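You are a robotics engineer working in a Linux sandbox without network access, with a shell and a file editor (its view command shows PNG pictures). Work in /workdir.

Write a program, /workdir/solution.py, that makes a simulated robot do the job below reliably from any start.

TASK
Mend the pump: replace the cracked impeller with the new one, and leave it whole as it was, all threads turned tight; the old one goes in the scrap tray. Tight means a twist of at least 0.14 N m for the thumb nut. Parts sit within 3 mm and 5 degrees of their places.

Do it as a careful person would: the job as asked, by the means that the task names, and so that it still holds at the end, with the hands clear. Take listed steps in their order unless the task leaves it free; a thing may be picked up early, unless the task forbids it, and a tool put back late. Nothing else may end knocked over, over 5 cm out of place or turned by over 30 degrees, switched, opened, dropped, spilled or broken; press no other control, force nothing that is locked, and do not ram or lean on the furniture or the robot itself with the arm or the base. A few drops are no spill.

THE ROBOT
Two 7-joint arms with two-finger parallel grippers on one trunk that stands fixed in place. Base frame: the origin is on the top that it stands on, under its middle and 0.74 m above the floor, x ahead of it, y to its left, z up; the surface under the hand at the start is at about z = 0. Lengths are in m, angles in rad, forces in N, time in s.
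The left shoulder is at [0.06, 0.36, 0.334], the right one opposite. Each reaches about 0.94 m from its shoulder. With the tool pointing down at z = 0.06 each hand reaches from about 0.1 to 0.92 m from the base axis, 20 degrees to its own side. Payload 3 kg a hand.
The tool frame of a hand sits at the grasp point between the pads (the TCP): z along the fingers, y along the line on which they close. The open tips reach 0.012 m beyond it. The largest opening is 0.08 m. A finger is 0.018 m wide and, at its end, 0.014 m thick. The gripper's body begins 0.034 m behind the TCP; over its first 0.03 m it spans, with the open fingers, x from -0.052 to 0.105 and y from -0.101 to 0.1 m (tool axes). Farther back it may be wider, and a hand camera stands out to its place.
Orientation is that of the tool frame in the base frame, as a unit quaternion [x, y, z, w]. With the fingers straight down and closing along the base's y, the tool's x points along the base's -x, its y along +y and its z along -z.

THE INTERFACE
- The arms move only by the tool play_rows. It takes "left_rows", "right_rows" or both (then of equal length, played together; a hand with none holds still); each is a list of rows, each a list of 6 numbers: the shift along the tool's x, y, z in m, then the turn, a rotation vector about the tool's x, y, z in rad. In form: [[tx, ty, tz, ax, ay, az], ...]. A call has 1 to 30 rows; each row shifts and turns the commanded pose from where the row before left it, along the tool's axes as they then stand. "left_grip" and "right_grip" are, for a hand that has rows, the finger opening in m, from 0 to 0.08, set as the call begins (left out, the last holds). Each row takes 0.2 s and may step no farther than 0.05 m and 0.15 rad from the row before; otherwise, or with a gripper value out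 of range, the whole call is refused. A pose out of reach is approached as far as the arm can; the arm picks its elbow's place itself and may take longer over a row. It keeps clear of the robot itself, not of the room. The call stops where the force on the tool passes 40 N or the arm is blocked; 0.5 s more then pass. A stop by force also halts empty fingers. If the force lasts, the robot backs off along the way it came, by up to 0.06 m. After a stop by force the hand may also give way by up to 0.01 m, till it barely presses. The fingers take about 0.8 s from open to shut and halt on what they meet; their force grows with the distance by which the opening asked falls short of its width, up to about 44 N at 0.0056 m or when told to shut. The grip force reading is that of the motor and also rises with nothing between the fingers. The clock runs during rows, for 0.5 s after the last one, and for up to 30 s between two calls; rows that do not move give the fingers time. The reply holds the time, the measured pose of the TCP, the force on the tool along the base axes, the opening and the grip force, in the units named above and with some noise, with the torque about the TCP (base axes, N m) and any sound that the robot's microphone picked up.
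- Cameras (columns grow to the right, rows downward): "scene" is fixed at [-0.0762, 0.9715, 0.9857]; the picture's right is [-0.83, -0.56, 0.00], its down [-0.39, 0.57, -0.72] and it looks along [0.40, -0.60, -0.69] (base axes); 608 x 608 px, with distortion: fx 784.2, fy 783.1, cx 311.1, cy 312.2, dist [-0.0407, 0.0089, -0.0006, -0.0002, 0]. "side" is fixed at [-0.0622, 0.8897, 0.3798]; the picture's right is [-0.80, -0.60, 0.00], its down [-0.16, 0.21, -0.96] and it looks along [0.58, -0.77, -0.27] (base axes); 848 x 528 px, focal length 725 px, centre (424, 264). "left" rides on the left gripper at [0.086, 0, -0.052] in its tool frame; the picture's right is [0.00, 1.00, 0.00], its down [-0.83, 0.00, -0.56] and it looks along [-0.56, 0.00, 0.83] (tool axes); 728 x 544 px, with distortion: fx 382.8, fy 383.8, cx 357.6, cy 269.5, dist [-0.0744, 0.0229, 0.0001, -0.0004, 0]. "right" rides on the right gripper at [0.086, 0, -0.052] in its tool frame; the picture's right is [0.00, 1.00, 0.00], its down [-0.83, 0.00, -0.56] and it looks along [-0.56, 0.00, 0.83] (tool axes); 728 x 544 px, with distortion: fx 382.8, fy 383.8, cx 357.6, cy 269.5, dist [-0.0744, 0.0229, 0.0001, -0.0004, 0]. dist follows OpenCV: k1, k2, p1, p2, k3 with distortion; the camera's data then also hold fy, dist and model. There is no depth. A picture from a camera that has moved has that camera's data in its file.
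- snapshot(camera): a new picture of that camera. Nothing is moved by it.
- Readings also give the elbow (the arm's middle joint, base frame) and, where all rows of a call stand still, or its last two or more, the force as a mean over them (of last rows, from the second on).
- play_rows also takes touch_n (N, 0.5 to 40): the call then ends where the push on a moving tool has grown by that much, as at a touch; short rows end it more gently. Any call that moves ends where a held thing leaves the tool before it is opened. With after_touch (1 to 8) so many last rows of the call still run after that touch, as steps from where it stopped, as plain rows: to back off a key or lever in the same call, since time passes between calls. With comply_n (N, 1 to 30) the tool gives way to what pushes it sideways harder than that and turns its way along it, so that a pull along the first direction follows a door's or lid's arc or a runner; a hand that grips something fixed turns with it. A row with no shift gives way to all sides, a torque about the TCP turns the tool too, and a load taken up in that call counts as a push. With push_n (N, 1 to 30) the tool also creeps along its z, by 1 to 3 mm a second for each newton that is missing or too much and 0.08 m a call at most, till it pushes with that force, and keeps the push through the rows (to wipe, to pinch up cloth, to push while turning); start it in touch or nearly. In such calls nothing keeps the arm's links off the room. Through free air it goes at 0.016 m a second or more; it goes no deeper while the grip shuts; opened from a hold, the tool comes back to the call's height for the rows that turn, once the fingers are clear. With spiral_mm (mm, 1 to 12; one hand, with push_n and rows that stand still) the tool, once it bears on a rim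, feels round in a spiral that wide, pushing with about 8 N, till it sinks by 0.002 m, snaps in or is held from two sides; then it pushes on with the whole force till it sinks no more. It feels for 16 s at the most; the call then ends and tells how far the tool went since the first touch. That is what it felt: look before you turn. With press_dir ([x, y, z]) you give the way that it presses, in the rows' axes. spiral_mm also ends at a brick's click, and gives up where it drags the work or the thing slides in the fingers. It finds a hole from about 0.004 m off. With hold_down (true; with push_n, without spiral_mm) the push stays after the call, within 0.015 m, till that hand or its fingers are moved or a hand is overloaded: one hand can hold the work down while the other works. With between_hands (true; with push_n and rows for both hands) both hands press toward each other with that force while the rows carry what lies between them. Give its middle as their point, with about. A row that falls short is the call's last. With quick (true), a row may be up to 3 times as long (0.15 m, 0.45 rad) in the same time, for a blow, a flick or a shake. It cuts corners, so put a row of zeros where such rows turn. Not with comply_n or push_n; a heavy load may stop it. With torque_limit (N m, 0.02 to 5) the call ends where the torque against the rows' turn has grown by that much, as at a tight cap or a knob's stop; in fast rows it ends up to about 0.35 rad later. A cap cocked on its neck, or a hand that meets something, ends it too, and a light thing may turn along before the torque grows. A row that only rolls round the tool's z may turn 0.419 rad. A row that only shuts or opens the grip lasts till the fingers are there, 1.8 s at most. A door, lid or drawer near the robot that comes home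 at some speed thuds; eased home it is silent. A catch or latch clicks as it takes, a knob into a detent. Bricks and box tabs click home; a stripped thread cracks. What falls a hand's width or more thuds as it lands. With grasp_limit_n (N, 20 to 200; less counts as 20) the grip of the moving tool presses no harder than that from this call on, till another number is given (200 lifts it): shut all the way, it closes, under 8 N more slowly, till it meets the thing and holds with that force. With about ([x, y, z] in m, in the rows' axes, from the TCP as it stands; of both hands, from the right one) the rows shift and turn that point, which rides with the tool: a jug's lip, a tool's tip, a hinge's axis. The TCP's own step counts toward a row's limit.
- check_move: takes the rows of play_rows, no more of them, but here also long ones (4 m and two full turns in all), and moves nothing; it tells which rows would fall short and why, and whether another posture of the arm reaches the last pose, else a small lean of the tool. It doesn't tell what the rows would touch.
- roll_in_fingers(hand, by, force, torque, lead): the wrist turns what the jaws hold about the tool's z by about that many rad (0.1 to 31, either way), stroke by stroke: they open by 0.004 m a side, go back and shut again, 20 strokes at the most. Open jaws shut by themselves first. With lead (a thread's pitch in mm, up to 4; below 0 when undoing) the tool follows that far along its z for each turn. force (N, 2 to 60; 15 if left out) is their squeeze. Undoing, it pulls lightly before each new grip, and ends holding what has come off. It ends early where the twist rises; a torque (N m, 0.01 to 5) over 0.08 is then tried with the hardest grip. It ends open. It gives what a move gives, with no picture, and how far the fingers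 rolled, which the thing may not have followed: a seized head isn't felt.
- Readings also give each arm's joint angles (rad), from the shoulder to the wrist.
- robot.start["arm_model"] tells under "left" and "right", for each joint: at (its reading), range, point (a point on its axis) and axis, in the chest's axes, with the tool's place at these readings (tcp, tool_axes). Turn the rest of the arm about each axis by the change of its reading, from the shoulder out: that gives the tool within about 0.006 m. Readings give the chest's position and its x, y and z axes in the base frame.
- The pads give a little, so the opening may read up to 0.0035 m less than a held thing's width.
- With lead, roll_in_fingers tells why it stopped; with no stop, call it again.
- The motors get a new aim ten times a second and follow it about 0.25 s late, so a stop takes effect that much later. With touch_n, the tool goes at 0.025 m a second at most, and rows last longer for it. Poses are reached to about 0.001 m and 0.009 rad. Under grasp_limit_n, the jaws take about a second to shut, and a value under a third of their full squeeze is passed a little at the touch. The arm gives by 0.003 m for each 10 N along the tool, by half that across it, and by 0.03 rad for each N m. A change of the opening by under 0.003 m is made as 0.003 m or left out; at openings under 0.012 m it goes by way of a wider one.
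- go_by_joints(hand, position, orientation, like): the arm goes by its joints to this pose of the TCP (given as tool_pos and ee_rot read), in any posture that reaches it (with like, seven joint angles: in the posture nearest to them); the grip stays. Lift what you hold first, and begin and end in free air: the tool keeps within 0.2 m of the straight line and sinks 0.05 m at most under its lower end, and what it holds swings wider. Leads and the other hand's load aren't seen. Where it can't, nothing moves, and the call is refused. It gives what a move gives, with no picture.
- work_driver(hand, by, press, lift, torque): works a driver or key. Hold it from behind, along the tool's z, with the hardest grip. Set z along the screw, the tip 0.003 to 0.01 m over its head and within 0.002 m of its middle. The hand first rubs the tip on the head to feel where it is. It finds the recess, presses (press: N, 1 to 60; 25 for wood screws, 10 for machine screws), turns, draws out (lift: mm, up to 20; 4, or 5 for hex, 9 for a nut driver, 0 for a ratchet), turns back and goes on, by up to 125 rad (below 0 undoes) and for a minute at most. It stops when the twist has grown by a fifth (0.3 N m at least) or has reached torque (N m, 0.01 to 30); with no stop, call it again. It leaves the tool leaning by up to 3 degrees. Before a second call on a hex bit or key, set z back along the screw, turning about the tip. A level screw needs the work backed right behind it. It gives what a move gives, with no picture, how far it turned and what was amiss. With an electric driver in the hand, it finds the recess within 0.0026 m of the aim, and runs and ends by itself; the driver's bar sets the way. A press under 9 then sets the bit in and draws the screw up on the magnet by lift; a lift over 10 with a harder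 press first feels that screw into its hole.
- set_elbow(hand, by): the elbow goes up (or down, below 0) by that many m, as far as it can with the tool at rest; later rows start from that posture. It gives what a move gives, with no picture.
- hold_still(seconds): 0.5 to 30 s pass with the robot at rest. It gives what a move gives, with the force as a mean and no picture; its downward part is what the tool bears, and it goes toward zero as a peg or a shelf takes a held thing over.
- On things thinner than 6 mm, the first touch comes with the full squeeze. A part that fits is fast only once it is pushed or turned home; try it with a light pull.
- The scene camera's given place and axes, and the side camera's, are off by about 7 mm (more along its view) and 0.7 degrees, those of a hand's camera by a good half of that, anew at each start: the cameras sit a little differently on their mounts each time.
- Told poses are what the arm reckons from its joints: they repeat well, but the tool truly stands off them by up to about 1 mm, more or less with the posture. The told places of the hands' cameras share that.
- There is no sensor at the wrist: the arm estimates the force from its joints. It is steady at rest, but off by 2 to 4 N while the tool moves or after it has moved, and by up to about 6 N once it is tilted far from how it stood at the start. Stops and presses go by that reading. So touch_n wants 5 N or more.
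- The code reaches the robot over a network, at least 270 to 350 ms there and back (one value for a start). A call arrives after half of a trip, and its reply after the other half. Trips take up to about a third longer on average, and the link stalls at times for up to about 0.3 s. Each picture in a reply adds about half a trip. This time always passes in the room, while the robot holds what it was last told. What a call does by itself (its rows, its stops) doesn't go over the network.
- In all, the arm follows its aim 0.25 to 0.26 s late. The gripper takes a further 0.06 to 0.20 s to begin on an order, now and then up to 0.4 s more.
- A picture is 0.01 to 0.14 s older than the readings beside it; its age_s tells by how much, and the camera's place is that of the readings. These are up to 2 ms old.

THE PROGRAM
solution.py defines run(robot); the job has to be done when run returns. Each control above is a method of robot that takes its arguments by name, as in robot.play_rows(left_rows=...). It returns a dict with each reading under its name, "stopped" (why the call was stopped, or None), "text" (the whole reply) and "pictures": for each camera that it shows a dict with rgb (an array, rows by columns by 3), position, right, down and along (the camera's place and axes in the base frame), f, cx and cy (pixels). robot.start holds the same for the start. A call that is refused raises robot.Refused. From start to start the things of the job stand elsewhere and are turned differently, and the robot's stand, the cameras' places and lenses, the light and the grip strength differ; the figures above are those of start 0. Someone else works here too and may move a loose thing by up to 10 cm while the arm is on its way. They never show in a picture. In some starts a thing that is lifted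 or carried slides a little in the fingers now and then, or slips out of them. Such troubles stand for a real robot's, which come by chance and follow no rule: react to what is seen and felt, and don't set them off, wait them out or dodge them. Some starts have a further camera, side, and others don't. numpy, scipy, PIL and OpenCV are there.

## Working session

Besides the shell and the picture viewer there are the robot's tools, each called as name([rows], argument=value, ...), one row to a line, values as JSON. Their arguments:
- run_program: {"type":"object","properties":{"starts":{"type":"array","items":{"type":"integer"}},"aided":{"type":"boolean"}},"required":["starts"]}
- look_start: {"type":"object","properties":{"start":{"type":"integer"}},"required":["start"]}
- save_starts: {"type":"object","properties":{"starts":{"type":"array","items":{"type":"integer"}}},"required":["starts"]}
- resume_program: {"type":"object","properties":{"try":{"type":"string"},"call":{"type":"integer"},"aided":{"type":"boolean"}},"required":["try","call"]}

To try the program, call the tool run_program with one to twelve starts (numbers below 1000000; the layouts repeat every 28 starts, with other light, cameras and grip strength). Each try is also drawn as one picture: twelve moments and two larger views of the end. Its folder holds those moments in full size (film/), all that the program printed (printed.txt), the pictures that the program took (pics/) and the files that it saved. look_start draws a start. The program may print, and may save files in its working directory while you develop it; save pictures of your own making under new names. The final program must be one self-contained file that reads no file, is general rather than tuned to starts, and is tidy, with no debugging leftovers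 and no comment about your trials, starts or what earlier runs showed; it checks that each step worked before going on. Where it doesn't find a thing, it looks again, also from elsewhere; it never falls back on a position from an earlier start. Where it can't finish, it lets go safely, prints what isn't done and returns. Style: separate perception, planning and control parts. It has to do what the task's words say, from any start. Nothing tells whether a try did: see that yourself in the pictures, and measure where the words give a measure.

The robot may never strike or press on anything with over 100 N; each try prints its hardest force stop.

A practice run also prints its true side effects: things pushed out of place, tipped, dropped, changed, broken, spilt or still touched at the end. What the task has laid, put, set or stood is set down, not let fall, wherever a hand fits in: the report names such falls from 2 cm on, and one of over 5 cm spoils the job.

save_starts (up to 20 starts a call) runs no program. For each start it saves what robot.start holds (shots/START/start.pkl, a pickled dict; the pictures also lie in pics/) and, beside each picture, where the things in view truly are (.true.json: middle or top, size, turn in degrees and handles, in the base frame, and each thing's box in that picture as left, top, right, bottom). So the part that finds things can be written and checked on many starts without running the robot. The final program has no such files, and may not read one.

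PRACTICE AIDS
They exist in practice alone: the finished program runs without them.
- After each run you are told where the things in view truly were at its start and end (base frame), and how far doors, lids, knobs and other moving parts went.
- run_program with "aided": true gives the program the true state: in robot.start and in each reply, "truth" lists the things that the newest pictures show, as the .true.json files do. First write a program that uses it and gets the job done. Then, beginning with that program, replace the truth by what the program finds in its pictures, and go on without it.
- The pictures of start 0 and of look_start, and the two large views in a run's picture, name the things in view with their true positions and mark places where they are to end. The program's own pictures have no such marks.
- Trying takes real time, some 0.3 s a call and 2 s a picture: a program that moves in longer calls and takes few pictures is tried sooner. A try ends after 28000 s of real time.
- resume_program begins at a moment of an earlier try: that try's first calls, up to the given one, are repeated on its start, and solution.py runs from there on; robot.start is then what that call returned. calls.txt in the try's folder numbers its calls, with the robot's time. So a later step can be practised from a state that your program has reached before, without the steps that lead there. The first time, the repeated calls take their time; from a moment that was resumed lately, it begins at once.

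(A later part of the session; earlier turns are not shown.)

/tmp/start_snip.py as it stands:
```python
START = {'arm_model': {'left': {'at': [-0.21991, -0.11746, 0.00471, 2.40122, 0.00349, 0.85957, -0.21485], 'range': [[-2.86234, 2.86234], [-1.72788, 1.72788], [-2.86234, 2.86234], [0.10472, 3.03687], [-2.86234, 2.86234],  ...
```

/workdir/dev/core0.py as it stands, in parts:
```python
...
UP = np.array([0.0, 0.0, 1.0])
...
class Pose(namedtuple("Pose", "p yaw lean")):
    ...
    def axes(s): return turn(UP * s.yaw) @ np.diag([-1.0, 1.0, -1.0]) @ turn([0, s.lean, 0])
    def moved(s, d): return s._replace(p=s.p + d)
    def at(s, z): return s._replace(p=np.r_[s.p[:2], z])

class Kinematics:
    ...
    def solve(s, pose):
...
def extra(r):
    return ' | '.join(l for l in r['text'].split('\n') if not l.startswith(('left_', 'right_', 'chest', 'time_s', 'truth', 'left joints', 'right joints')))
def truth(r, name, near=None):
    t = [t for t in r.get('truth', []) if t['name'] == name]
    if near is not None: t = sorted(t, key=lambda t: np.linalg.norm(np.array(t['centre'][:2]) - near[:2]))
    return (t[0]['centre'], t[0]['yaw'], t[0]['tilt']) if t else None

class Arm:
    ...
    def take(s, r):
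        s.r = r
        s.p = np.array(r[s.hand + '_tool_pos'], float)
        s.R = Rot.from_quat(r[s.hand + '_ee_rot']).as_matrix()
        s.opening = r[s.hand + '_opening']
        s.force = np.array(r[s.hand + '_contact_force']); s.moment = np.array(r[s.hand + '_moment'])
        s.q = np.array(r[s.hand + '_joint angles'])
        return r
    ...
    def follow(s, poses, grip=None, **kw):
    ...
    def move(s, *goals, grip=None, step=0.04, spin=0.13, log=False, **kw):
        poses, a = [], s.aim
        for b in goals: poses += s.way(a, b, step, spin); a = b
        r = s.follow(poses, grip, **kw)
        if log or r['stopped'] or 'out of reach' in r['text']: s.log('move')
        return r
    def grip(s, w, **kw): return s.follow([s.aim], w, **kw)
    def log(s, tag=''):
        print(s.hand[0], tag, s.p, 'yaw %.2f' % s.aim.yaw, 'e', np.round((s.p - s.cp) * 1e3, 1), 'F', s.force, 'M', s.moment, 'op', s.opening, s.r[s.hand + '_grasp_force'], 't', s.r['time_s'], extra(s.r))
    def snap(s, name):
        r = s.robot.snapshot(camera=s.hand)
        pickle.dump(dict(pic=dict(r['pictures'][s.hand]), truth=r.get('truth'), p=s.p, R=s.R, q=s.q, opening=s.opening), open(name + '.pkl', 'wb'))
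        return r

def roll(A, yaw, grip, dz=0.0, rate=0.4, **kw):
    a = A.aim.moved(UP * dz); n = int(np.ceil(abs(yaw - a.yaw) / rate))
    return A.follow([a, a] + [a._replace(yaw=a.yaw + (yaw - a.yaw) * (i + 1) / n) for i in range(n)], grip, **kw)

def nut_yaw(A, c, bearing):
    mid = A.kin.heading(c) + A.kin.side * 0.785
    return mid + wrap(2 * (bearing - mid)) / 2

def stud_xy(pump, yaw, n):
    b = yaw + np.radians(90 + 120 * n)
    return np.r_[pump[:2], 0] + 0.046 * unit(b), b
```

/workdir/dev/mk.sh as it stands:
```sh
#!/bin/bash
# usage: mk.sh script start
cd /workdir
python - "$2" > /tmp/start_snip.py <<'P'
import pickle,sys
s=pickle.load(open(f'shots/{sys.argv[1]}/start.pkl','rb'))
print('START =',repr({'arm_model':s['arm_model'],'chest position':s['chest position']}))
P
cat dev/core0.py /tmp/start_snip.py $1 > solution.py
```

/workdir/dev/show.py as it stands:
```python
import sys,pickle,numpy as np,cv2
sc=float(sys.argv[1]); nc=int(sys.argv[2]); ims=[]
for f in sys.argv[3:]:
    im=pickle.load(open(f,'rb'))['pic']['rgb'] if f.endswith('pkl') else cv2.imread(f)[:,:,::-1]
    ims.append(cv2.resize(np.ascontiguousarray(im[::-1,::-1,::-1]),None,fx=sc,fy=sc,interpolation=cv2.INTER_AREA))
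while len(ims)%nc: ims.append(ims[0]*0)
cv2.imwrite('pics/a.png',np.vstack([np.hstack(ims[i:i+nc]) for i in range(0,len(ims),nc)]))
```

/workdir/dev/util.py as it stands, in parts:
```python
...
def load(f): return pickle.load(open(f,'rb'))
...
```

resume_program(try="013_start0", call=297, aided=true)

```text
start 0: the program ran to its end; ended at 686 s after 42 calls; force stops 1, the hardest at 40 N; side effects: dp impeller is still touched; picture: runs/014_start0/film.png
truly, at the start (base frame, m): pump jig middle [0.284, 0.13, 0.047], turned -134.0 degrees; pump housing middle [0.285, 0.118, 0.081], turned -134.0 degrees; new impeller middle [0.351, 0.391, 0.015], turned -109.0 degrees; thumb nut middle [0.317, 0.098, 0.091], turned -134.0 degrees; thumb nut middle [0.295, 0.175, 0.091], turned -134.0 degrees; thumb nut middle [0.24, 0.118, 0.091], turned -134.0 degrees; scrap top [0.343, -0.191, 0.004], turned -61.0 degrees; pump leaflet middle [0.565, 0.075, 0.133], turned -90.0 degrees; spares tray middle [0.349, 0.355, 0.01], turned -109.0 degrees; yellow t-shirt middle [0.325, 0.614, 0.035], its own corners (two of the hem, then the upper outer ends) [[0.33, 0.694, 0.002], [0.348, 0.618, 0.001], [0.227, 0.597, 0.001], [0.398, 0.674, 0.003]], the middle of its top edge [0.272, 0.522, 0.002], 17% lying open; scrap tray middle [0.343, -0.191, 0.01], turned -61.0 degrees
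truly, at the end (base frame, m): pump jig middle [0.282, 0.133, 0.047], turned -136.0 degrees; pump housing middle [0.201, -0.082, 0.027], turned -135.0 degrees; new impeller middle [0.283, 0.134, 0.082], turned -135.0 degrees; thumb nut middle [0.299, -0.06, 0.007], turned 153.0 degrees; thumb nut middle [0.346, -0.06, 0.007], turned -144.0 degrees; thumb nut middle [0.39, -0.058, 0.007], turned 105.0 degrees; cracked impeller middle [0.36, -0.18, 0.015], turned 121.0 degrees; scrap top [0.343, -0.191, 0.004], turned -61.0 degrees; spares tray middle [0.349, 0.355, 0.01], turned -109.0 degrees; scrap tray middle [0.343, -0.191, 0.01], turned -61.0 degrees; pump leaflet middle [0.565, 0.075, 0.133], turned -90.0 degrees
the right forearm leant on something, up
([0.283, 0.13, 0.078], -135.0, 4) ([0.284, 0.131, 0.047], -135.0, 0)
l move [0.2861 0.1271 0.0937] yaw -0.80 e [ 0.  -0.2  2. ] F [3.5 1.3 3.9] op 0.0126 44.0 the right forearm leant on something, up
([0.283, 0.13, 0.078], -135.0, 5)
l move [0.287  0.1271 0.093 ] yaw -0.80 e [ 0.9 -0.2  3.3] F [3.5 2.1 6.8] op 0.0126 43.9 the right forearm leant on something, up
([0.284, 0.13, 0.077], -135.0, 5)
l move [0.2869 0.1274 0.0888] yaw -0.80 e [0.8 0.1 1.1] F [4.7 0.7 2.4] op 0.0126 43.7 the right forearm leant on something, up
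([0.284, 0.13, 0.073], -135.0, 4)
l move [0.2845 0.127  0.0975] yaw -0.80 e [-0.9 -0.  -0.1] F [-0.3 -0.3  0.2] op 0.0126 44.3 the right forearm leant on something, up
ERR (0, 0.0015) ([0.283, 0.132, 0.081], -135.0, 1)
l move [0.2861 0.1282 0.0847] yaw -0.80 e [0. 0. 0.] F [1.3 2.2 1.9] op 0.0126 44.3 the right forearm leant on something, up
([0.283, 0.131, 0.069], -135.0, 0) ([0.284, 0.131, 0.047], -135.0, 0)
l move [0.2863 0.1281 0.0845] yaw -0.80 e [ 0.2 -0.1  1.8] F [0.4 1.5 7.1] op 0.0126 44.2 the right forearm leant on something, up
([0.283, 0.131, 0.069], -135.0, 0)
l move [0.2865 0.128  0.0844] yaw -0.80 e [ 0.4 -0.2  3.7] F [-1.   2.9 14.2] op 0.0126 44.0 the right forearm leant on something, up
([0.284, 0.131, 0.069], -135.0, 0)
l move [0.2861 0.1281 0.0834] yaw -0.80 e [ 0.  -0.1  4.7] F [-2.7  3.5 15.7] op 0.0126 43.9 the right forearm leant on something, up
([0.283, 0.131, 0.068], -135.0, 0)
l move [0.2868 0.1295 0.0972] yaw -0.80 e [-0.1  1.  -0.4] F [0.5 0.  0.5] op 0.0126 43.6 the right forearm leant on something, up
ERR (0, 0.003) ([0.284, 0.134, 0.081], -135.0, 3)
l move [0.2872 0.1306 0.0944] yaw -0.81 e [0. 0. 0.] F [-0.7 -0.2  2.2] op 0.0126 44.5 the right forearm leant on something, up
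([0.284, 0.134, 0.078], -135.0, 3) ([0.282, 0.133, 0.047], -136.0, 0)
l move [0.2873 0.1306 0.0943] yaw -0.81 e [0.1 0.  1.9] F [-2.2  0.4  8.5] op 0.0126 44.2 the right forearm leant on something, up
([0.284, 0.134, 0.078], -135.0, 4)
l move [0.2874 0.1306 0.0943] yaw -0.81 e [0.2 0.  3.9] F [-2.6  0.  14.7] op 0.0126 44.0 the right forearm leant on something, up
([0.284, 0.134, 0.078], -135.0, 4)
l move [0.2875 0.1305 0.0943] yaw -0.81 e [ 0.3 -0.1  5.9] F [-3.3  0.5 18. ] op 0.0126 43.9 the right forearm leant on something, up
([0.284, 0.134, 0.078], -135.0, 4)
l move [0.286  0.1307 0.0978] yaw -0.80 e [-0.9  0.7  0.2] F [-0.3 -0.4  0.3] op 0.0126 44.0 the right forearm leant on something, up
```

```bash
cd /workdir; cat runs/014_start0/printed.txt | head -20; python dev/show.py 0.8 2 runs/014_start0/n_{near,held,over,seated}.pkl
```

```text
r move [ 0.4353 -0.1635  0.2396] yaw 0.71 e [0. 0. 0.] F [-0.5  1.2 -1.2] op 0.0296 0.0 the right forearm leant on something, up
margin 0.9788027131766857
l move [0.3539 0.3901 0.0303] yaw -0.33 e [-0.   0.1 -0.2] F [-0.7 -1.1  1.5] op 0.0263 0.1 the right forearm leant on something, up
l grip [0.3539 0.39   0.0305] yaw -0.33 e [-0.  0.  0.] F [-0.4 -1.1  2.2] op 0.0126 44.7 the right forearm leant on something, up
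([0.351, 0.391, 0.015], -108.0, 2)
([0.35, 0.39, 0.044], -108.0, 2) [0.3537 0.3895 0.0601]
off [-0.0021 -0.0007  0.0164]
ERR (0, 0) ([0.285, 0.129, 0.082], -135.0, 1)
l move [0.2875 0.1261 0.0945] yaw -0.80 e [0. 0. 0.] F [0.4 0.8 2.5] op 0.0126 44.1 the right forearm leant on something, up
([0.285, 0.129, 0.079], -135.0, 1) ([0.284, 0.131, 0.047], -135.0, 0)
l move [0.2874 0.1263 0.0945] yaw -0.80 e [-0.1  0.2  2. ] F [-1.1  1.4  9.3] op 0.0126 44.2 the right forearm leant on something, up
([0.285, 0.129, 0.079], -135.0, 1)
l move [0.2874 0.1263 0.0945] yaw -0.80 e [-0.1  0.2  4. ] F [-1.5  0.9 15.4] op 0.0126 44.2 the right forearm leant on something, up
([0.285, 0.129, 0.079], -135.0, 1)
l move [0.2876 0.1261 0.0944] yaw -0.80 e [0.1 0.  5.9] F [-2.1  1.  18.2] op 0.0126 44.7 the right forearm leant on something, up
([0.285, 0.129, 0.078], -135.0, 1)
l move [0.2865 0.1277 0.0976] yaw -0.80 e [-0.4  0.7  0. ] F [-0.2  0.1  2.5] op 0.0126 43.7 the right forearm leant on something, up
ERR (0.0015, 0) ([0.285, 0.13, 0.081], -135.0, 1)
l move [0.288  0.1273 0.0937] yaw -0.80 e [0. 0. 0.] F [0.4 0.6 1.7] op 0.0126 44.3 the right forearm leant on something, up
([0.285, 0.13, 0.078], -135.0, 1) ([0.284, 0.131, 0.047], -135.0, 0)
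```

View /workdir/pics/a.png

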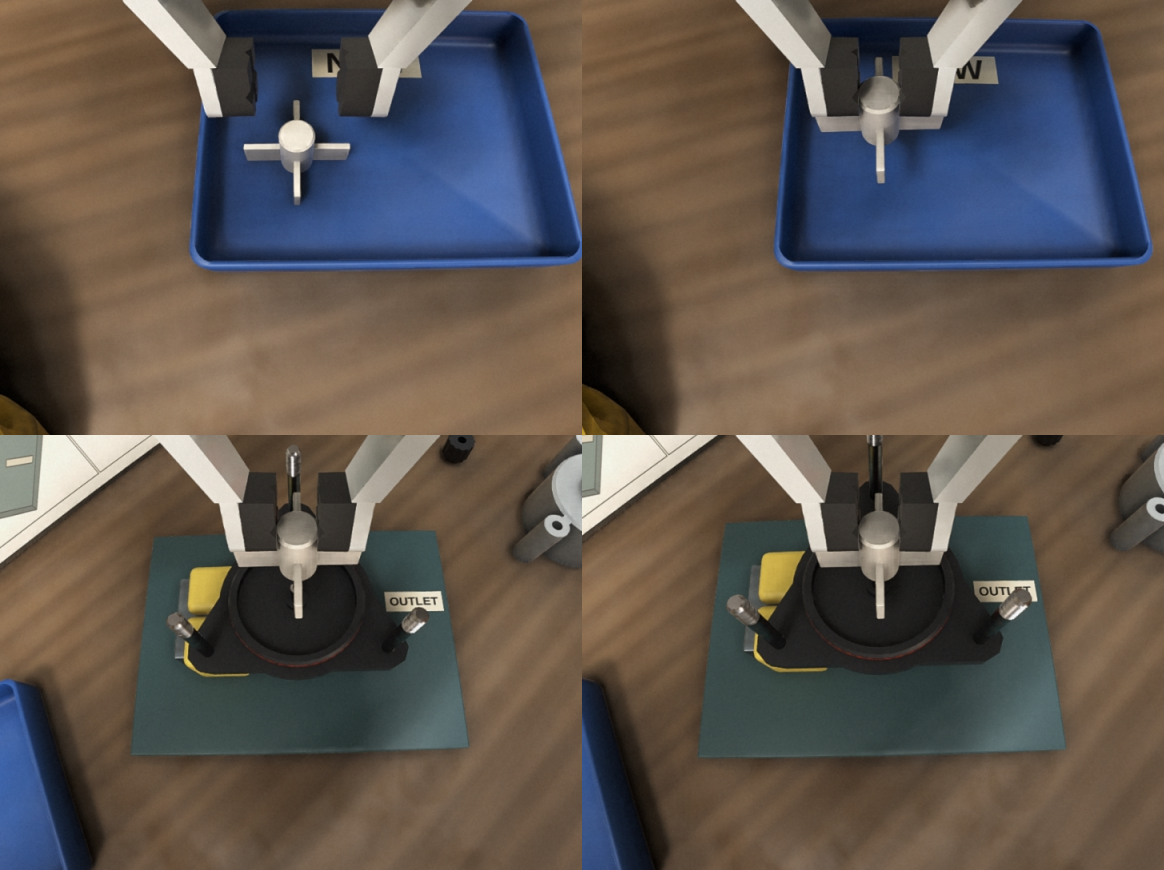

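```bash
cd /workdir; sed 's/the right forearm leant on something, up//' runs/014_start0/printed.txt | sed -n 17,52p
```

```text
l move [0.2865 0.1277 0.0976] yaw -0.80 e [-0.4  0.7  0. ] F [-0.2  0.1  2.5] op 0.0126 43.7 
ERR (0.0015, 0) ([0.285, 0.13, 0.081], -135.0, 1)
l move [0.288  0.1273 0.0937] yaw -0.80 e [0. 0. 0.] F [0.4 0.6 1.7] op 0.0126 44.3 
([0.285, 0.13, 0.078], -135.0, 1) ([0.284, 0.131, 0.047], -135.0, 0)
l move [0.2881 0.1274 0.0934] yaw -0.80 e [0.1 0.1 1.7] F [-1.8  1.8  9.5] op 0.0126 43.8 
([0.285, 0.13, 0.078], -135.0, 2)
l move [0.288  0.1273 0.0933] yaw -0.80 e [0.  0.  3.6] F [-2.5  2.6 12.9] op 0.0126 43.9 
([0.285, 0.13, 0.078], -135.0, 2)
l move [0.2884 0.1269 0.0932] yaw -0.80 e [ 0.4 -0.4  5.5] F [-2.5  1.4 17.9] op 0.0126 43.8 
([0.285, 0.13, 0.077], -135.0, 5)
l move [0.2878 0.1276 0.0974] yaw -0.80 e [-0.6  0.6 -0.2] F [0.5 0.4 0.3] op 0.0126 43.7 
ERR (-0.0015, 0) ([0.282, 0.13, 0.083], -135.0, 5)
l move [0.2861 0.1273 0.0937] yaw -0.80 e [0. 0. 0.] F [ 2.2 -0.1 -0.7] op 0.0126 44.1 
([0.283, 0.13, 0.078], -135.0, 4) ([0.284, 0.131, 0.047], -135.0, 0)
l move [0.2861 0.1271 0.0937] yaw -0.80 e [ 0.  -0.2  2. ] F [3.5 1.3 3.9] op 0.0126 44.0 
([0.283, 0.13, 0.078], -135.0, 5)
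l move [0.287  0.1271 0.093 ] yaw -0.80 e [ 0.9 -0.2  3.3] F [3.5 2.1 6.8] op 0.0126 43.9 
([0.284, 0.13, 0.077], -135.0, 5)
l move [0.2869 0.1274 0.0888] yaw -0.80 e [0.8 0.1 1.1] F [4.7 0.7 2.4] op 0.0126 43.7 
([0.284, 0.13, 0.073], -135.0, 4)
l move [0.2845 0.127  0.0975] yaw -0.80 e [-0.9 -0.  -0.1] F [-0.3 -0.3  0.2] op 0.0126 44.3 
ERR (0, 0.0015) ([0.283, 0.132, 0.081], -135.0, 1)
l move [0.2861 0.1282 0.0847] yaw -0.80 e [0. 0. 0.] F [1.3 2.2 1.9] op 0.0126 44.3 
([0.283, 0.131, 0.069], -135.0, 0) ([0.284, 0.131, 0.047], -135.0, 0)
l move [0.2863 0.1281 0.0845] yaw -0.80 e [ 0.2 -0.1  1.8] F [0.4 1.5 7.1] op 0.0126 44.2 
([0.283, 0.131, 0.069], -135.0, 0)
l move [0.2865 0.128  0.0844] yaw -0.80 e [ 0.4 -0.2  3.7] F [-1.   2.9 14.2] op 0.0126 44.0 
([0.284, 0.131, 0.069], -135.0, 0)
l move [0.2861 0.1281 0.0834] yaw -0.80 e [ 0.  -0.1  4.7] F [-2.7  3.5 15.7] op 0.0126 43.9 
([0.283, 0.131, 0.068], -135.0, 0)
l move [0.2868 0.1295 0.0972] yaw -0.80 e [-0.1  1.  -0.4] F [0.5 0.  0.5] op 0.0126 43.6 
ERR (0, 0.003) ([0.284, 0.134, 0.081], -135.0, 3)
l move [0.2872 0.1306 0.0944] yaw -0.81 e [0. 0. 0.] F [-0.7 -0.2  2.2] op 0.0126 44.5 
([0.284, 0.134, 0.078], -135.0, 3) ([0.282, 0.133, 0.047], -136.0, 0)
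l move [0.2873 0.1306 0.0943] yaw -0.81 e [0.1 0.  1.9] F [-2.2  0.4  8.5] op 0.0126 44.2 
([0.284, 0.134, 0.078], -135.0, 4)
```

View /workdir/runs/014_start0/film.png

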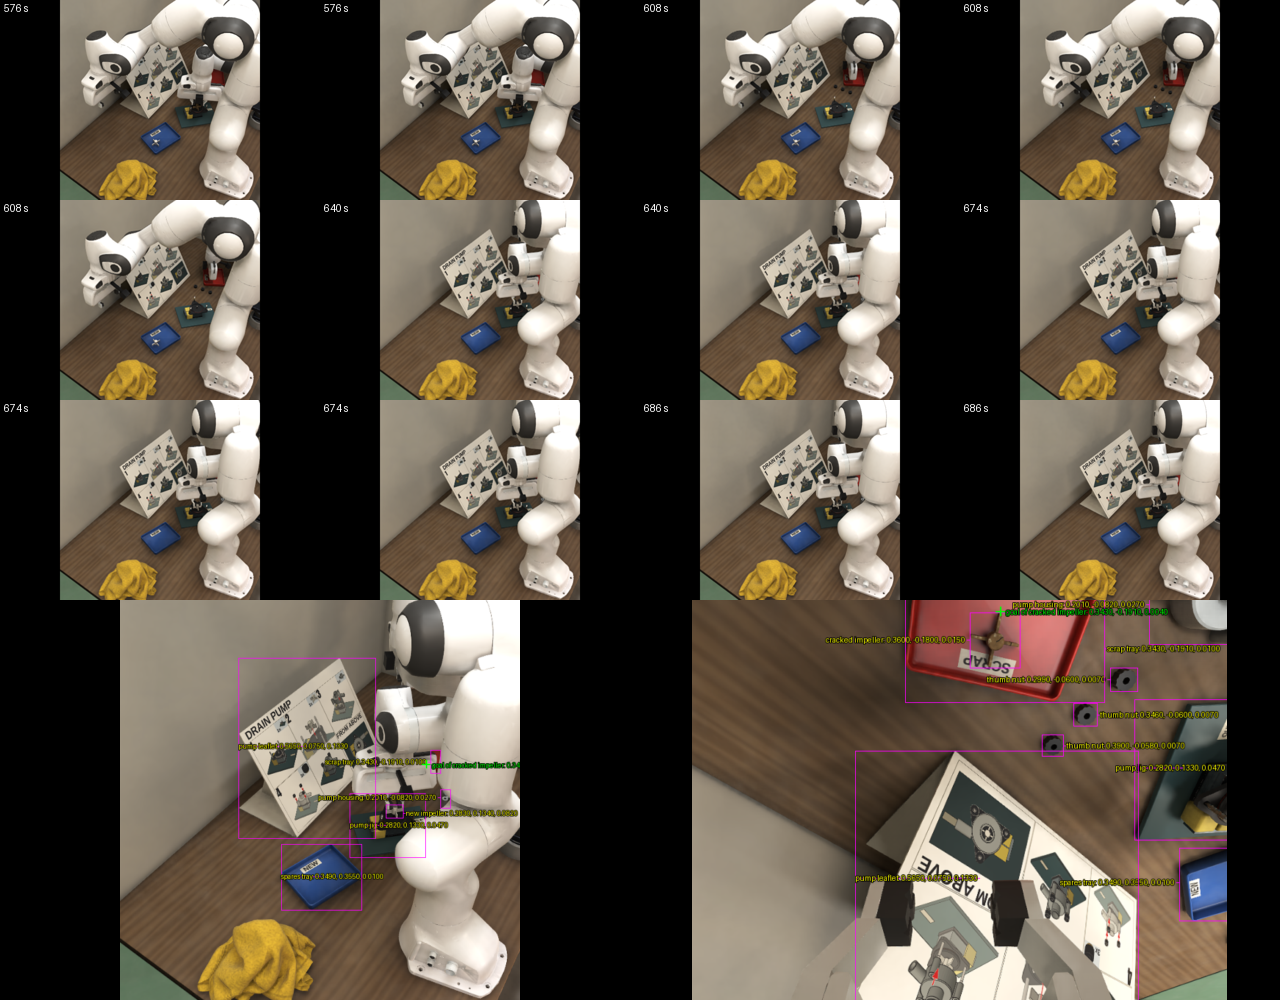

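```bash
cd /workdir; cat >> dev/core0.py <<'E'

def jgo(A, pose, log=True):
    q = A.kin.solve(pose); t0 = A.r['time_s']; w0 = time.time()
    r = A.take(A.robot.go_by_joints(hand=A.hand, position=pose.p.tolist(), orientation=Rot.from_matrix(pose.axes).as_quat().tolist(), like=q.tolist()))
    A.cp, A.cR, A.aim = pose.p.copy(), pose.axes, pose
    if log: print('jgo', A.q, 'dq', np.abs(A.q - q).max().round(3), 'elbow', r[A.hand + '_elbow'], 'e', np.round((A.p - pose.p) * 1e3, 1), 'dt %.1f %.1f' % (r['time_s'] - t0, time.time() - w0), extra(r))
    return r
E
cat > dev/x5.py <<'E'

def run(robot):
    L, R = Arm(robot, 'left', START), Arm(robot, 'right', START)
    print(R.q, R.r['right_elbow'], R.kin.solve(R.aim))
    R.move(R.aim.at(0.2))
    jgo(R, R.aim)
    R.follow([R.aim]); R.log('zero row')
    jgo(R, Pose(np.array([0.3, 0.0, 0.2]), 0.9, 0.0))
    R.follow([R.aim]); R.log('zero row')
    for yaw in (2.0, 3.2, 0.9, -0.8, 0.9):
        R.move(R.aim._replace(yaw=yaw)); print(yaw, R.q, R.r['right_elbow'])
    jgo(R, Pose(np.array([0.3, 0.0, 0.2]), 3.2, 0.0))
    jgo(R, Pose(np.array([0.44, -0.2, 0.25]), 0.3, 0.0))
    jgo(R, Pose(np.array([0.2838, 0.1292, 0.16]), 1.1, 0.0))
    for goal in (np.array([0.2838, 0.1292, 0.11]), np.array([0.2848, 0.1292, 0.11]), np.array([0.2838, 0.1292, 0.10])):
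        cmd = goal.copy()
        for k in range(4):
            R.move(R.aim._replace(p=cmd), step=0.01); e = R.p - goal; print('settle', k, np.round(e * 1e3, 1), np.round(cv2.Rodrigues(R.R @ R.aim.axes.T)[0].ravel() * 1e3, 1)); cmd = cmd - e
    for k in range(3):
        R.follow([R.aim] * 5); print('wait', np.round((R.p - R.cp) * 1e3, 1))
    for k in range(5):
        R.move(R.aim.moved(UP * -0.003), step=0.002); print('down', np.round((R.p - R.cp) * 1e3, 1))
    for k in range(5):
        R.move(R.aim.moved(UP * 0.003), step=0.002); print('up', np.round((R.p - R.cp) * 1e3, 1))
E
dev/mk.sh dev/x5.py 0
```

```text
(no output)
```

resume_program(try="013_start0", call=297, aided=true)

```text
start 0: the program ran to its end; ended at 691 s after 38 calls; force stops 0; side effects: none; picture: runs/015_start0/film.png
truly, at the start (base frame, m): pump jig middle [0.284, 0.13, 0.047], turned -134.0 degrees; pump housing middle [0.285, 0.118, 0.081], turned -134.0 degrees; new impeller middle [0.351, 0.391, 0.015], turned -109.0 degrees; thumb nut middle [0.317, 0.098, 0.091], turned -134.0 degrees; thumb nut middle [0.295, 0.175, 0.091], turned -134.0 degrees; thumb nut middle [0.24, 0.118, 0.091], turned -134.0 degrees; scrap top [0.343, -0.191, 0.004], turned -61.0 degrees; pump leaflet middle [0.565, 0.075, 0.133], turned -90.0 degrees; spares tray middle [0.349, 0.355, 0.01], turned -109.0 degrees; yellow t-shirt middle [0.325, 0.614, 0.035], its own corners (two of the hem, then the upper outer ends) [[0.33, 0.694, 0.002], [0.348, 0.618, 0.001], [0.227, 0.597, 0.001], [0.398, 0.674, 0.003]], the middle of its top edge [0.272, 0.522, 0.002], 17% lying open; scrap tray middle [0.343, -0.191, 0.01], turned -61.0 degrees
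truly, at the end (base frame, m): pump jig middle [0.284, 0.131, 0.047], turned -135.0 degrees; new impeller middle [0.351, 0.391, 0.015], turned -109.0 degrees; thumb nut middle [0.299, -0.06, 0.007], turned 153.0 degrees; thumb nut middle [0.346, -0.06, 0.007], turned -144.0 degrees; thumb nut middle [0.39, -0.058, 0.007], turned 105.0 degrees; cracked impeller middle [0.36, -0.18, 0.015], turned 121.0 degrees; scrap top [0.343, -0.191, 0.004], turned -61.0 degrees; spares tray middle [0.349, 0.355, 0.01], turned -109.0 degrees; pump leaflet middle [0.565, 0.075, 0.133], turned -90.0 degrees; scrap tray middle [0.343, -0.191, 0.01], turned -61.0 degrees; yellow t-shirt middle [0.325, 0.614, 0.035], its own corners (two of the hem, then the upper outer ends) [[0.33, 0.694, 0.002], [0.348, 0.618, 0.001], [0.227, 0.597, 0.001], [0.398, 0.674, 0.003]], the middle of its top edge [0.272, 0.522, 0.002], 17% lying open
 arm so far: 45 N | stops so far: 2, the hardest at 40 N
r zero row [0.3014 0.0958 0.2001] yaw 2.69 e [ 0.3 -0.2  0.1] F [-0.1  0.8 -1.2] M [-0.04 -0.07  0.23] op 0.0296 0.0 t 628.0 hardest press of base, trunk or arm so far: 45 N | stops so far: 2, the hardest at 40 N
jgo [ 0.871 -0.126  0.115  2.601  0.021  0.665  0.072] dq 0.115 elbow [0.08, -0.322, 0.6577] e [-0.2  0.1 -0.4] dt 3.2 2.5 hardest press of base, trunk or arm so far: 45 N | stops so far: 2, the hardest at 40 N
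r zero row [0.2998 0.0001 0.1996] yaw 0.90 e [-0.2  0.1 -0.4] F [ 0.4  1.5 -0.1] M [-0.14  0.11  0.16] op 0.0296 0.0 t 632.3 hardest press of base, trunk or arm so far: 45 N | stops so far: 2, the hardest at 40 N
2.0 [ 1.031 -0.126 -0.051  2.601 -0.009  0.668 -1.014] [0.0851, -0.326, 0.6581]
3.2 [ 1.094 -0.126 -0.113  2.597 -0.023  0.672 -2.206] [0.0881, -0.3271, 0.658]
0.9 [ 0.888 -0.126  0.096  2.601  0.023  0.667  0.07 ] [0.08, -0.323, 0.6579]
-0.8 [ 0.822 -0.127  0.162  2.601  0.035  0.665  1.759] [0.0779, -0.3209, 0.6578]
0.9 [ 0.915 -0.124  0.07   2.599  0.016  0.67   0.066] [0.0822, -0.3229, 0.6583]
jgo [ 1.037 -0.124 -0.054  2.601 -0.016  0.668 -2.206] dq 0.054 elbow [0.085, -0.326, 0.658] e [-0.4 -0.2 -0.4] dt 4.1 3.7 hardest press of base, trunk or arm so far: 45 N | stops so far: 2, the hardest at 40 N
jgo [ 0.368 -0.29   0.03   2.618  0.012  0.813  0.089] dq 0.031 elbow [0.0479, -0.3618, 0.6599] e [ 0.4 -0.3 -0.3] dt 4.1 4.0 hardest press of base, trunk or arm so far: 45 N | stops so far: 2, the hardest at 40 N
jgo [ 1.134  0.23   0.007  2.262 -0.002  0.651  0.045] dq 0.008 elbow [0.1239, -0.221, 0.623] e [ 0.   0.3 -0.3] dt 2.4 2.1 hardest press of base, trunk or arm so far: 45 N | stops so far: 2, the hardest at 40 N
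settle 0 [ 0.3 -0.1 -0.4] [-1.   1.7 -4.4]
settle 1 [ 0.3 -0.2 -0.3] [-1.   1.7 -1.7]
settle 2 [-0.3  0.9  0.8] [-1.   1.7 -1.7]
settle 3 [-0.7 -0.7 -0.2] [-1.   1.7 -4.4]
settle 0 [ 0.3 -0.7 -0.3] [-1.   1.7 -4.4]
settle 1 [-0.3  0.5 -0.3] [-1.   1.7 -1.7]
settle 2 [-0.3  0.6  0.9] [-1.   1.7 -4.4]
settle 3 [ 0.4 -0.4 -0.5] [-1.   1.7 -4.4]
settle 0 [0.  0.3 0. ] [-1.   1.7 -1.7]
settle 1 [0.1 0.2 0.1] [-1.   1.7 -4.4]
settle 2 [0.1 0.2 0.1] [-1.   1.7 -4.4]
settle 3 [0.1 0.2 0.1] [-1.   1.7 -4.4]
wait [0.3 0.9 0.3]
wait [0.3 0.9 0.3]
wait [0.3 0.9 0.3]
down [ 0.2 -0.3 -0.6]
down [ 0.2 -0.2  0.1]
down [ 0.1 -0.2  0.4]
down [ 0.2 -0.1 -0.3]
down [ 0.5 -0.2  0.1]
up [ 0.3 -0.  -0.2]
up [ 0.4  0.2 -0.1]
up [0.5 0.1 0.3]
up [ 0.2 -0.2 -0.4]
up [ 0.5 -0.1  0.4]
```

```bash
cd /workdir; head -16 runs/015_start0/printed.txt
```

```text
[-1.389 -0.419  2.517  2.314  0.452  0.541 -1.918] [0.0729, -0.165, 0.5959] [ 1.0856  0.3297  0.      2.3419 -0.0292  0.4697 -1.5802]
jgo [ 0.965  0.094  0.119  2.327 -0.033  0.717 -1.58 ] dq 0.123 elbow [0.115, -0.2631, 0.641] e [ 0.4 -0.3 -0.1] dt 4.8 3.8 hardest press of base, trunk or arm so far: 45 N | stops so far: 2, the hardest at 40 N
r zero row [0.3014 0.0958 0.2001] yaw 2.69 e [ 0.3 -0.2  0.1] F [-0.1  0.8 -1.2] M [-0.04 -0.07  0.23] op 0.0296 0.0 t 628.0 hardest press of base, trunk or arm so far: 45 N | stops so far: 2, the hardest at 40 N
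jgo [ 0.871 -0.126  0.115  2.601  0.021  0.665  0.072] dq 0.115 elbow [0.08, -0.322, 0.6577] e [-0.2  0.1 -0.4] dt 3.2 2.5 hardest press of base, trunk or arm so far: 45 N | stops so far: 2, the hardest at 40 N
r zero row [0.2998 0.0001 0.1996] yaw 0.90 e [-0.2  0.1 -0.4] F [ 0.4  1.5 -0.1] M [-0.14  0.11  0.16] op 0.0296 0.0 t 632.3 hardest press of base, trunk or arm so far: 45 N | stops so far: 2, the hardest at 40 N
2.0 [ 1.031 -0.126 -0.051  2.601 -0.009  0.668 -1.014] [0.0851, -0.326, 0.6581]
3.2 [ 1.094 -0.126 -0.113  2.597 -0.023  0.672 -2.206] [0.0881, -0.3271, 0.658]
0.9 [ 0.888 -0.126  0.096  2.601  0.023  0.667  0.07 ] [0.08, -0.323, 0.6579]
-0.8 [ 0.822 -0.127  0.162  2.601  0.035  0.665  1.759] [0.0779, -0.3209, 0.6578]
0.9 [ 0.915 -0.124  0.07   2.599  0.016  0.67   0.066] [0.0822, -0.3229, 0.6583]
jgo [ 1.037 -0.124 -0.054  2.601 -0.016  0.668 -2.206] dq 0.054 elbow [0.085, -0.326, 0.658] e [-0.4 -0.2 -0.4] dt 4.1 3.7 hardest press of base, trunk or arm so far: 45 N | stops so far: 2, the hardest at 40 N
jgo [ 0.368 -0.29   0.03   2.618  0.012  0.813  0.089] dq 0.031 elbow [0.0479, -0.3618, 0.6599] e [ 0.4 -0.3 -0.3] dt 4.1 4.0 hardest press of base, trunk or arm so far: 45 N | stops so far: 2, the hardest at 40 N
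jgo [ 1.134  0.23   0.007  2.262 -0.002  0.651  0.045] dq 0.008 elbow [0.1239, -0.221, 0.623] e [ 0.   0.3 -0.3] dt 2.4 2.1 hardest press of base, trunk or arm so far: 45 N | stops so far: 2, the hardest at 40 N
settle 0 [ 0.3 -0.1 -0.4] [-1.   1.7 -4.4]
settle 1 [ 0.3 -0.2 -0.3] [-1.   1.7 -1.7]
settle 2 [-0.3  0.9  0.8] [-1.   1.7 -1.7]
```

```bash
cd /workdir; grep -v "play_rows$\|snapshot$" runs/015_start0/calls.txt | head; grep -v "play_rows$\|snapshot$" runs/014_start0/calls.txt | head -5; cat > dev/x6.py <<'E'

def run(robot):
    L, R = Arm(robot, 'left', START), Arm(robot, 'right', START)
    print('start', extra(robot.start))
    R.move(R.aim.at(0.2), log=True); print(R.q, R.r['right_elbow'])
    jgo(R, R.aim)
E
dev/mk.sh dev/x6.py 0; python - <<'E'
import pickle,glob,os,numpy as np
np.set_printoptions(precision=2,suppress=True)
for d in ('011','012','013'):
  for f in sorted(glob.glob(f'/workdir/runs/{d}_start0/*.pkl'),key=lambda f:os.path.getmtime(f)):
    x=pickle.load(open(f,'rb')); print(f[14:],x['p'],x['q'])
E
```

```text
299 626.9 s go_by_joints
301 631.2 s go_by_joints
308 653.4 s go_by_joints
309 657.5 s go_by_joints
310 659.9 s go_by_joints
011_start0/first.pkl [0.3  0.08 0.25] [ 0.78 -0.03  0.29  2.34  0.01  0.83  0.06]
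011_start0/nut0_above.pkl [0.32 0.1  0.13] [ 0.7   0.27  0.35  2.31 -0.16  0.59 -1.2 ]
011_start0/nut0_held.pkl [0.32 0.1  0.13] [ 0.44  0.32  0.6   2.31 -0.33  0.6  -1.93]
011_start0/nut0_over_table.pkl [ 0.3  -0.06  0.03] [ 0.62  0.33  0.17  2.71 -0.46  0.12  0.34]
011_start0/nut0_parked.pkl [ 0.3  -0.06  0.05] [ 0.53  0.24  0.27  2.74 -0.38  0.18  0.28]
011_start0/after0.pkl [0.3  0.08 0.2 ] [ 0.47  0.08  0.6   2.37 -0.07  0.72  0.13]
011_start0/nut1_above.pkl [0.3  0.17 0.13] [ 0.61  0.46  0.56  2.08 -0.37  0.7   0.08]
011_start0/nut1_held.pkl [0.3  0.17 0.13] [ 0.5   0.5   0.67  2.07 -0.46  0.72 -0.71]
011_start0/nut1_over_table.pkl [ 0.35 -0.06  0.03] [ 0.45  0.38  0.25  2.61 -0.51  0.19  0.38]
011_start0/nut1_parked.pkl [ 0.35 -0.06  0.05] [ 0.38  0.3   0.34  2.64 -0.43  0.24  0.32]
011_start0/after1.pkl [0.3  0.08 0.2 ] [ 0.36  0.07  0.7   2.38 -0.08  0.71  0.13]
011_start0/nut2_above.pkl [0.24 0.12 0.14] [ 0.24  0.39  0.94  2.34 -0.54  0.64 -1.81]
011_start0/nut2_held.pkl [0.24 0.12 0.13] [ 0.07  0.52  1.11  2.32 -0.74  0.72 -2.53]
011_start0/nut2_over_table.pkl [ 0.39 -0.06  0.03] [ 0.32  0.43  0.32  2.51 -0.54  0.26  0.39]
011_start0/nut2_parked.pkl [ 0.39 -0.06  0.05] [ 0.26  0.36  0.39  2.53 -0.48  0.3   0.34]
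011_start0/after2.pkl [0.3  0.08 0.2 ] [ 0.27  0.08  0.79  2.38 -0.08  0.71  0.13]
012_start0/first.pkl [0.3  0.08 0.2 ] [ 0.27  0.08  0.79  2.38 -0.08  0.71  0.13]
012_start0/h_above.pkl [0.28 0.13 0.14] [ 0.27  0.43  0.86  2.24 -0.52  0.69 -0.85]
012_start0/h_held.pkl [0.28 0.13 0.17] [ 0.21  0.36  0.93  2.24 -0.43  0.73 -0.92]
012_start0/h_over_table.pkl [ 0.2  -0.07  0.06] [ 0.33  0.14  0.63  2.91 -0.61  0.14 -0.8 ]
012_start0/h_parked.pkl [ 0.2  -0.07  0.09] [ 0.14 -0.08  1.07  2.95  0.31  0.23 -1.45]
012_start0/bare0.pkl [0.3  0.17 0.17] [ 0.5   0.76  0.82  1.61 -0.45  1.52  0.3 ]
012_start0/bare1.pkl [0.28 0.13 0.12] [ 0.25  0.51  0.87  2.23 -0.65  0.66  0.45]
012_start0/bare2.pkl [0.27 0.16 0.12] [ 0.19  0.65  1.    2.14 -0.8   0.79 -0.33]
012_start0/bare3.pkl [0.28 0.13 0.12] [ 0.    0.76  1.14  2.2  -0.99  0.85 -1.36]
013_start0/o_low.pkl [0.28 0.13 0.08] [ 0.15  0.71  0.96  2.19 -0.93  0.74 -0.6 ]
013_start0/o_held.pkl [0.28 0.13 0.13] [ 0.04  0.64  1.1   2.21 -0.83  0.8  -0.66]
013_start0/o_over_tray.pkl [ 0.36 -0.18  0.05] [-0.33  0.29  0.65  2.78 -0.95  0.22  0.69]
013_start0/o_parked.pkl [ 0.36 -0.18  0.09] [-0.81  0.07  1.28  2.88 -0.26  0.26  0.18]
013_start0/shaft0.pkl [0.28 0.13 0.11] [ 0.25  0.54  0.87  2.22 -0.69  0.67  0.47]
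013_start0/shaft1.pkl [0.28 0.13 0.11] [ 0.04  0.74  1.1   2.19 -0.96  0.83 -0.97]
```

resume_program(try="013_start0", call=297, aided=true)

```text
start 0: the program ran to its end; ended at 627 s after 2 calls; force stops 0; side effects: none; picture: runs/016_start0/film.png
truly, at the start (base frame, m): pump jig middle [0.284, 0.13, 0.047], turned -134.0 degrees; pump housing middle [0.285, 0.118, 0.081], turned -134.0 degrees; new impeller middle [0.351, 0.391, 0.015], turned -109.0 degrees; thumb nut middle [0.317, 0.098, 0.091], turned -134.0 degrees; thumb nut middle [0.295, 0.175, 0.091], turned -134.0 degrees; thumb nut middle [0.24, 0.118, 0.091], turned -134.0 degrees; scrap top [0.343, -0.191, 0.004], turned -61.0 degrees; pump leaflet middle [0.565, 0.075, 0.133], turned -90.0 degrees; spares tray middle [0.349, 0.355, 0.01], turned -109.0 degrees; yellow t-shirt middle [0.325, 0.614, 0.035], its own corners (two of the hem, then the upper outer ends) [[0.33, 0.694, 0.002], [0.348, 0.618, 0.001], [0.227, 0.597, 0.001], [0.398, 0.674, 0.003]], the middle of its top edge [0.272, 0.522, 0.002], 17% lying open; scrap tray middle [0.343, -0.191, 0.01], turned -61.0 degrees
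truly, at the end (base frame, m): pump jig middle [0.284, 0.131, 0.047], turned -135.0 degrees; pump housing middle [0.201, -0.082, 0.027], turned -135.0 degrees; new impeller middle [0.351, 0.391, 0.015], turned -109.0 degrees; thumb nut middle [0.299, -0.06, 0.007], turned 153.0 degrees; thumb nut middle [0.346, -0.06, 0.007], turned -144.0 degrees; thumb nut middle [0.39, -0.058, 0.007], turned 105.0 degrees; cracked impeller middle [0.36, -0.18, 0.015], turned 121.0 degrees; scrap top [0.343, -0.191, 0.004], turned -61.0 degrees; pump leaflet middle [0.565, 0.075, 0.133], turned -90.0 degrees; spares tray middle [0.349, 0.355, 0.01], turned -109.0 degrees; yellow t-shirt middle [0.325, 0.614, 0.035], its own corners (two of the hem, then the upper outer ends) [[0.33, 0.694, 0.002], [0.348, 0.618, 0.001], [0.227, 0.597, 0.001], [0.398, 0.674, 0.003]], the middle of its top edge [0.272, 0.522, 0.002], 17% lying open; scrap tray middle [0.343, -0.191, 0.01], turned -61.0 degrees
start hardest press of base, trunk or arm so far: 45 N | stops so far: 2, the hardest at 40 N
r move [0.3015 0.0962 0.1993] yaw 2.69 e [ 0.4  0.2 -0.7] F [ 1.2  1.6 -1.2] M [-0.12  0.14  0.  ] op 0.0296 0.0 t 622.1 hardest press of base, trunk or arm so far: 45 N | stops so far: 2, the hardest at 40 N
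[-1.201 -0.15   2.286  2.32   0.154  0.73  -1.712] [0.0821, -0.2429, 0.638]
jgo [ 1.019  0.096  0.068  2.323 -0.031  0.724 -1.576] dq 0.069 elbow [0.114, -0.2621, 0.641] e [-0.1  0.1  0.4] dt 4.8 3.3 hardest press of base, trunk or arm so far: 45 N | stops so far: 2, the hardest at 40 N
```

```bash
cd /workdir
cat > dev/x7.py <<'E'

def run(robot):
    L, R = Arm(robot, 'left'), Arm(robot, 'right')
    c, yaw, _ = truth(robot.start, 'pump jig')
    A, B = (R, L) if c[1] > 0 else (L, R)
    B.move(B.aim.at(0.33)); jgo(B, Pose(np.array([0.42, -0.34 * B.kin.side, 0.33]), 0, 0), False)
    A.move(A.aim.at(0.3))
    s, b = stud_xy(c, np.radians(yaw), 0); y0 = nut_yaw(A, s, b)
    jgo(A, Pose(s + UP * 0.135, y0, 0), False); A.grip(0.028); A.snap('x')
    A.move(Pose(s + UP * 0.097, y0, 0), step=0.01)
    ny = lambda: truth(A.r, 'thumb nut', s)[1]
    def steps(n, d):
        o = []
        for k in range(n):
            A.follow([A.aim._replace(yaw=A.aim.yaw + d)]); o.append('%d:%.2f' % (ny(), A.moment[2]))
        print(' '.join(o))
    roll(A, y0 - 0.7, 0.028); A.grip(0.0); print('grip', A.opening, A.r[A.hand + '_grasp_force'], ny(), A.moment)
    print('undo'); steps(14, 0.1)
    print('tighten'); steps(14, -0.1)
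    for rep in range(2):
        roll(A, y0 + 0.7, 0.028); A.grip(0.0); print('again', ny()); steps(14, -0.1)
    print(extra(A.r))
    roll(A, y0 - 0.7, 0.028); A.grip(0.0); print('undo', ny()); steps(14, 0.1)
    for lim in (0.2, 0.25, 0.3, 0.35):
        roll(A, y0 + 0.7, 0.028); A.grip(0.0); a = ny(); r = roll(A, y0 - 0.7, None, rate=0.06, torque_limit=lim); print('lim', lim, a, ny(), '%.2f' % (y0 + 0.7 - A.aim.yaw), A.moment[2], bool(r['stopped']), 'heard' in r['text'])
E
cat dev/core0.py dev/x7.py > solution.py
```

```text
(no output)
```

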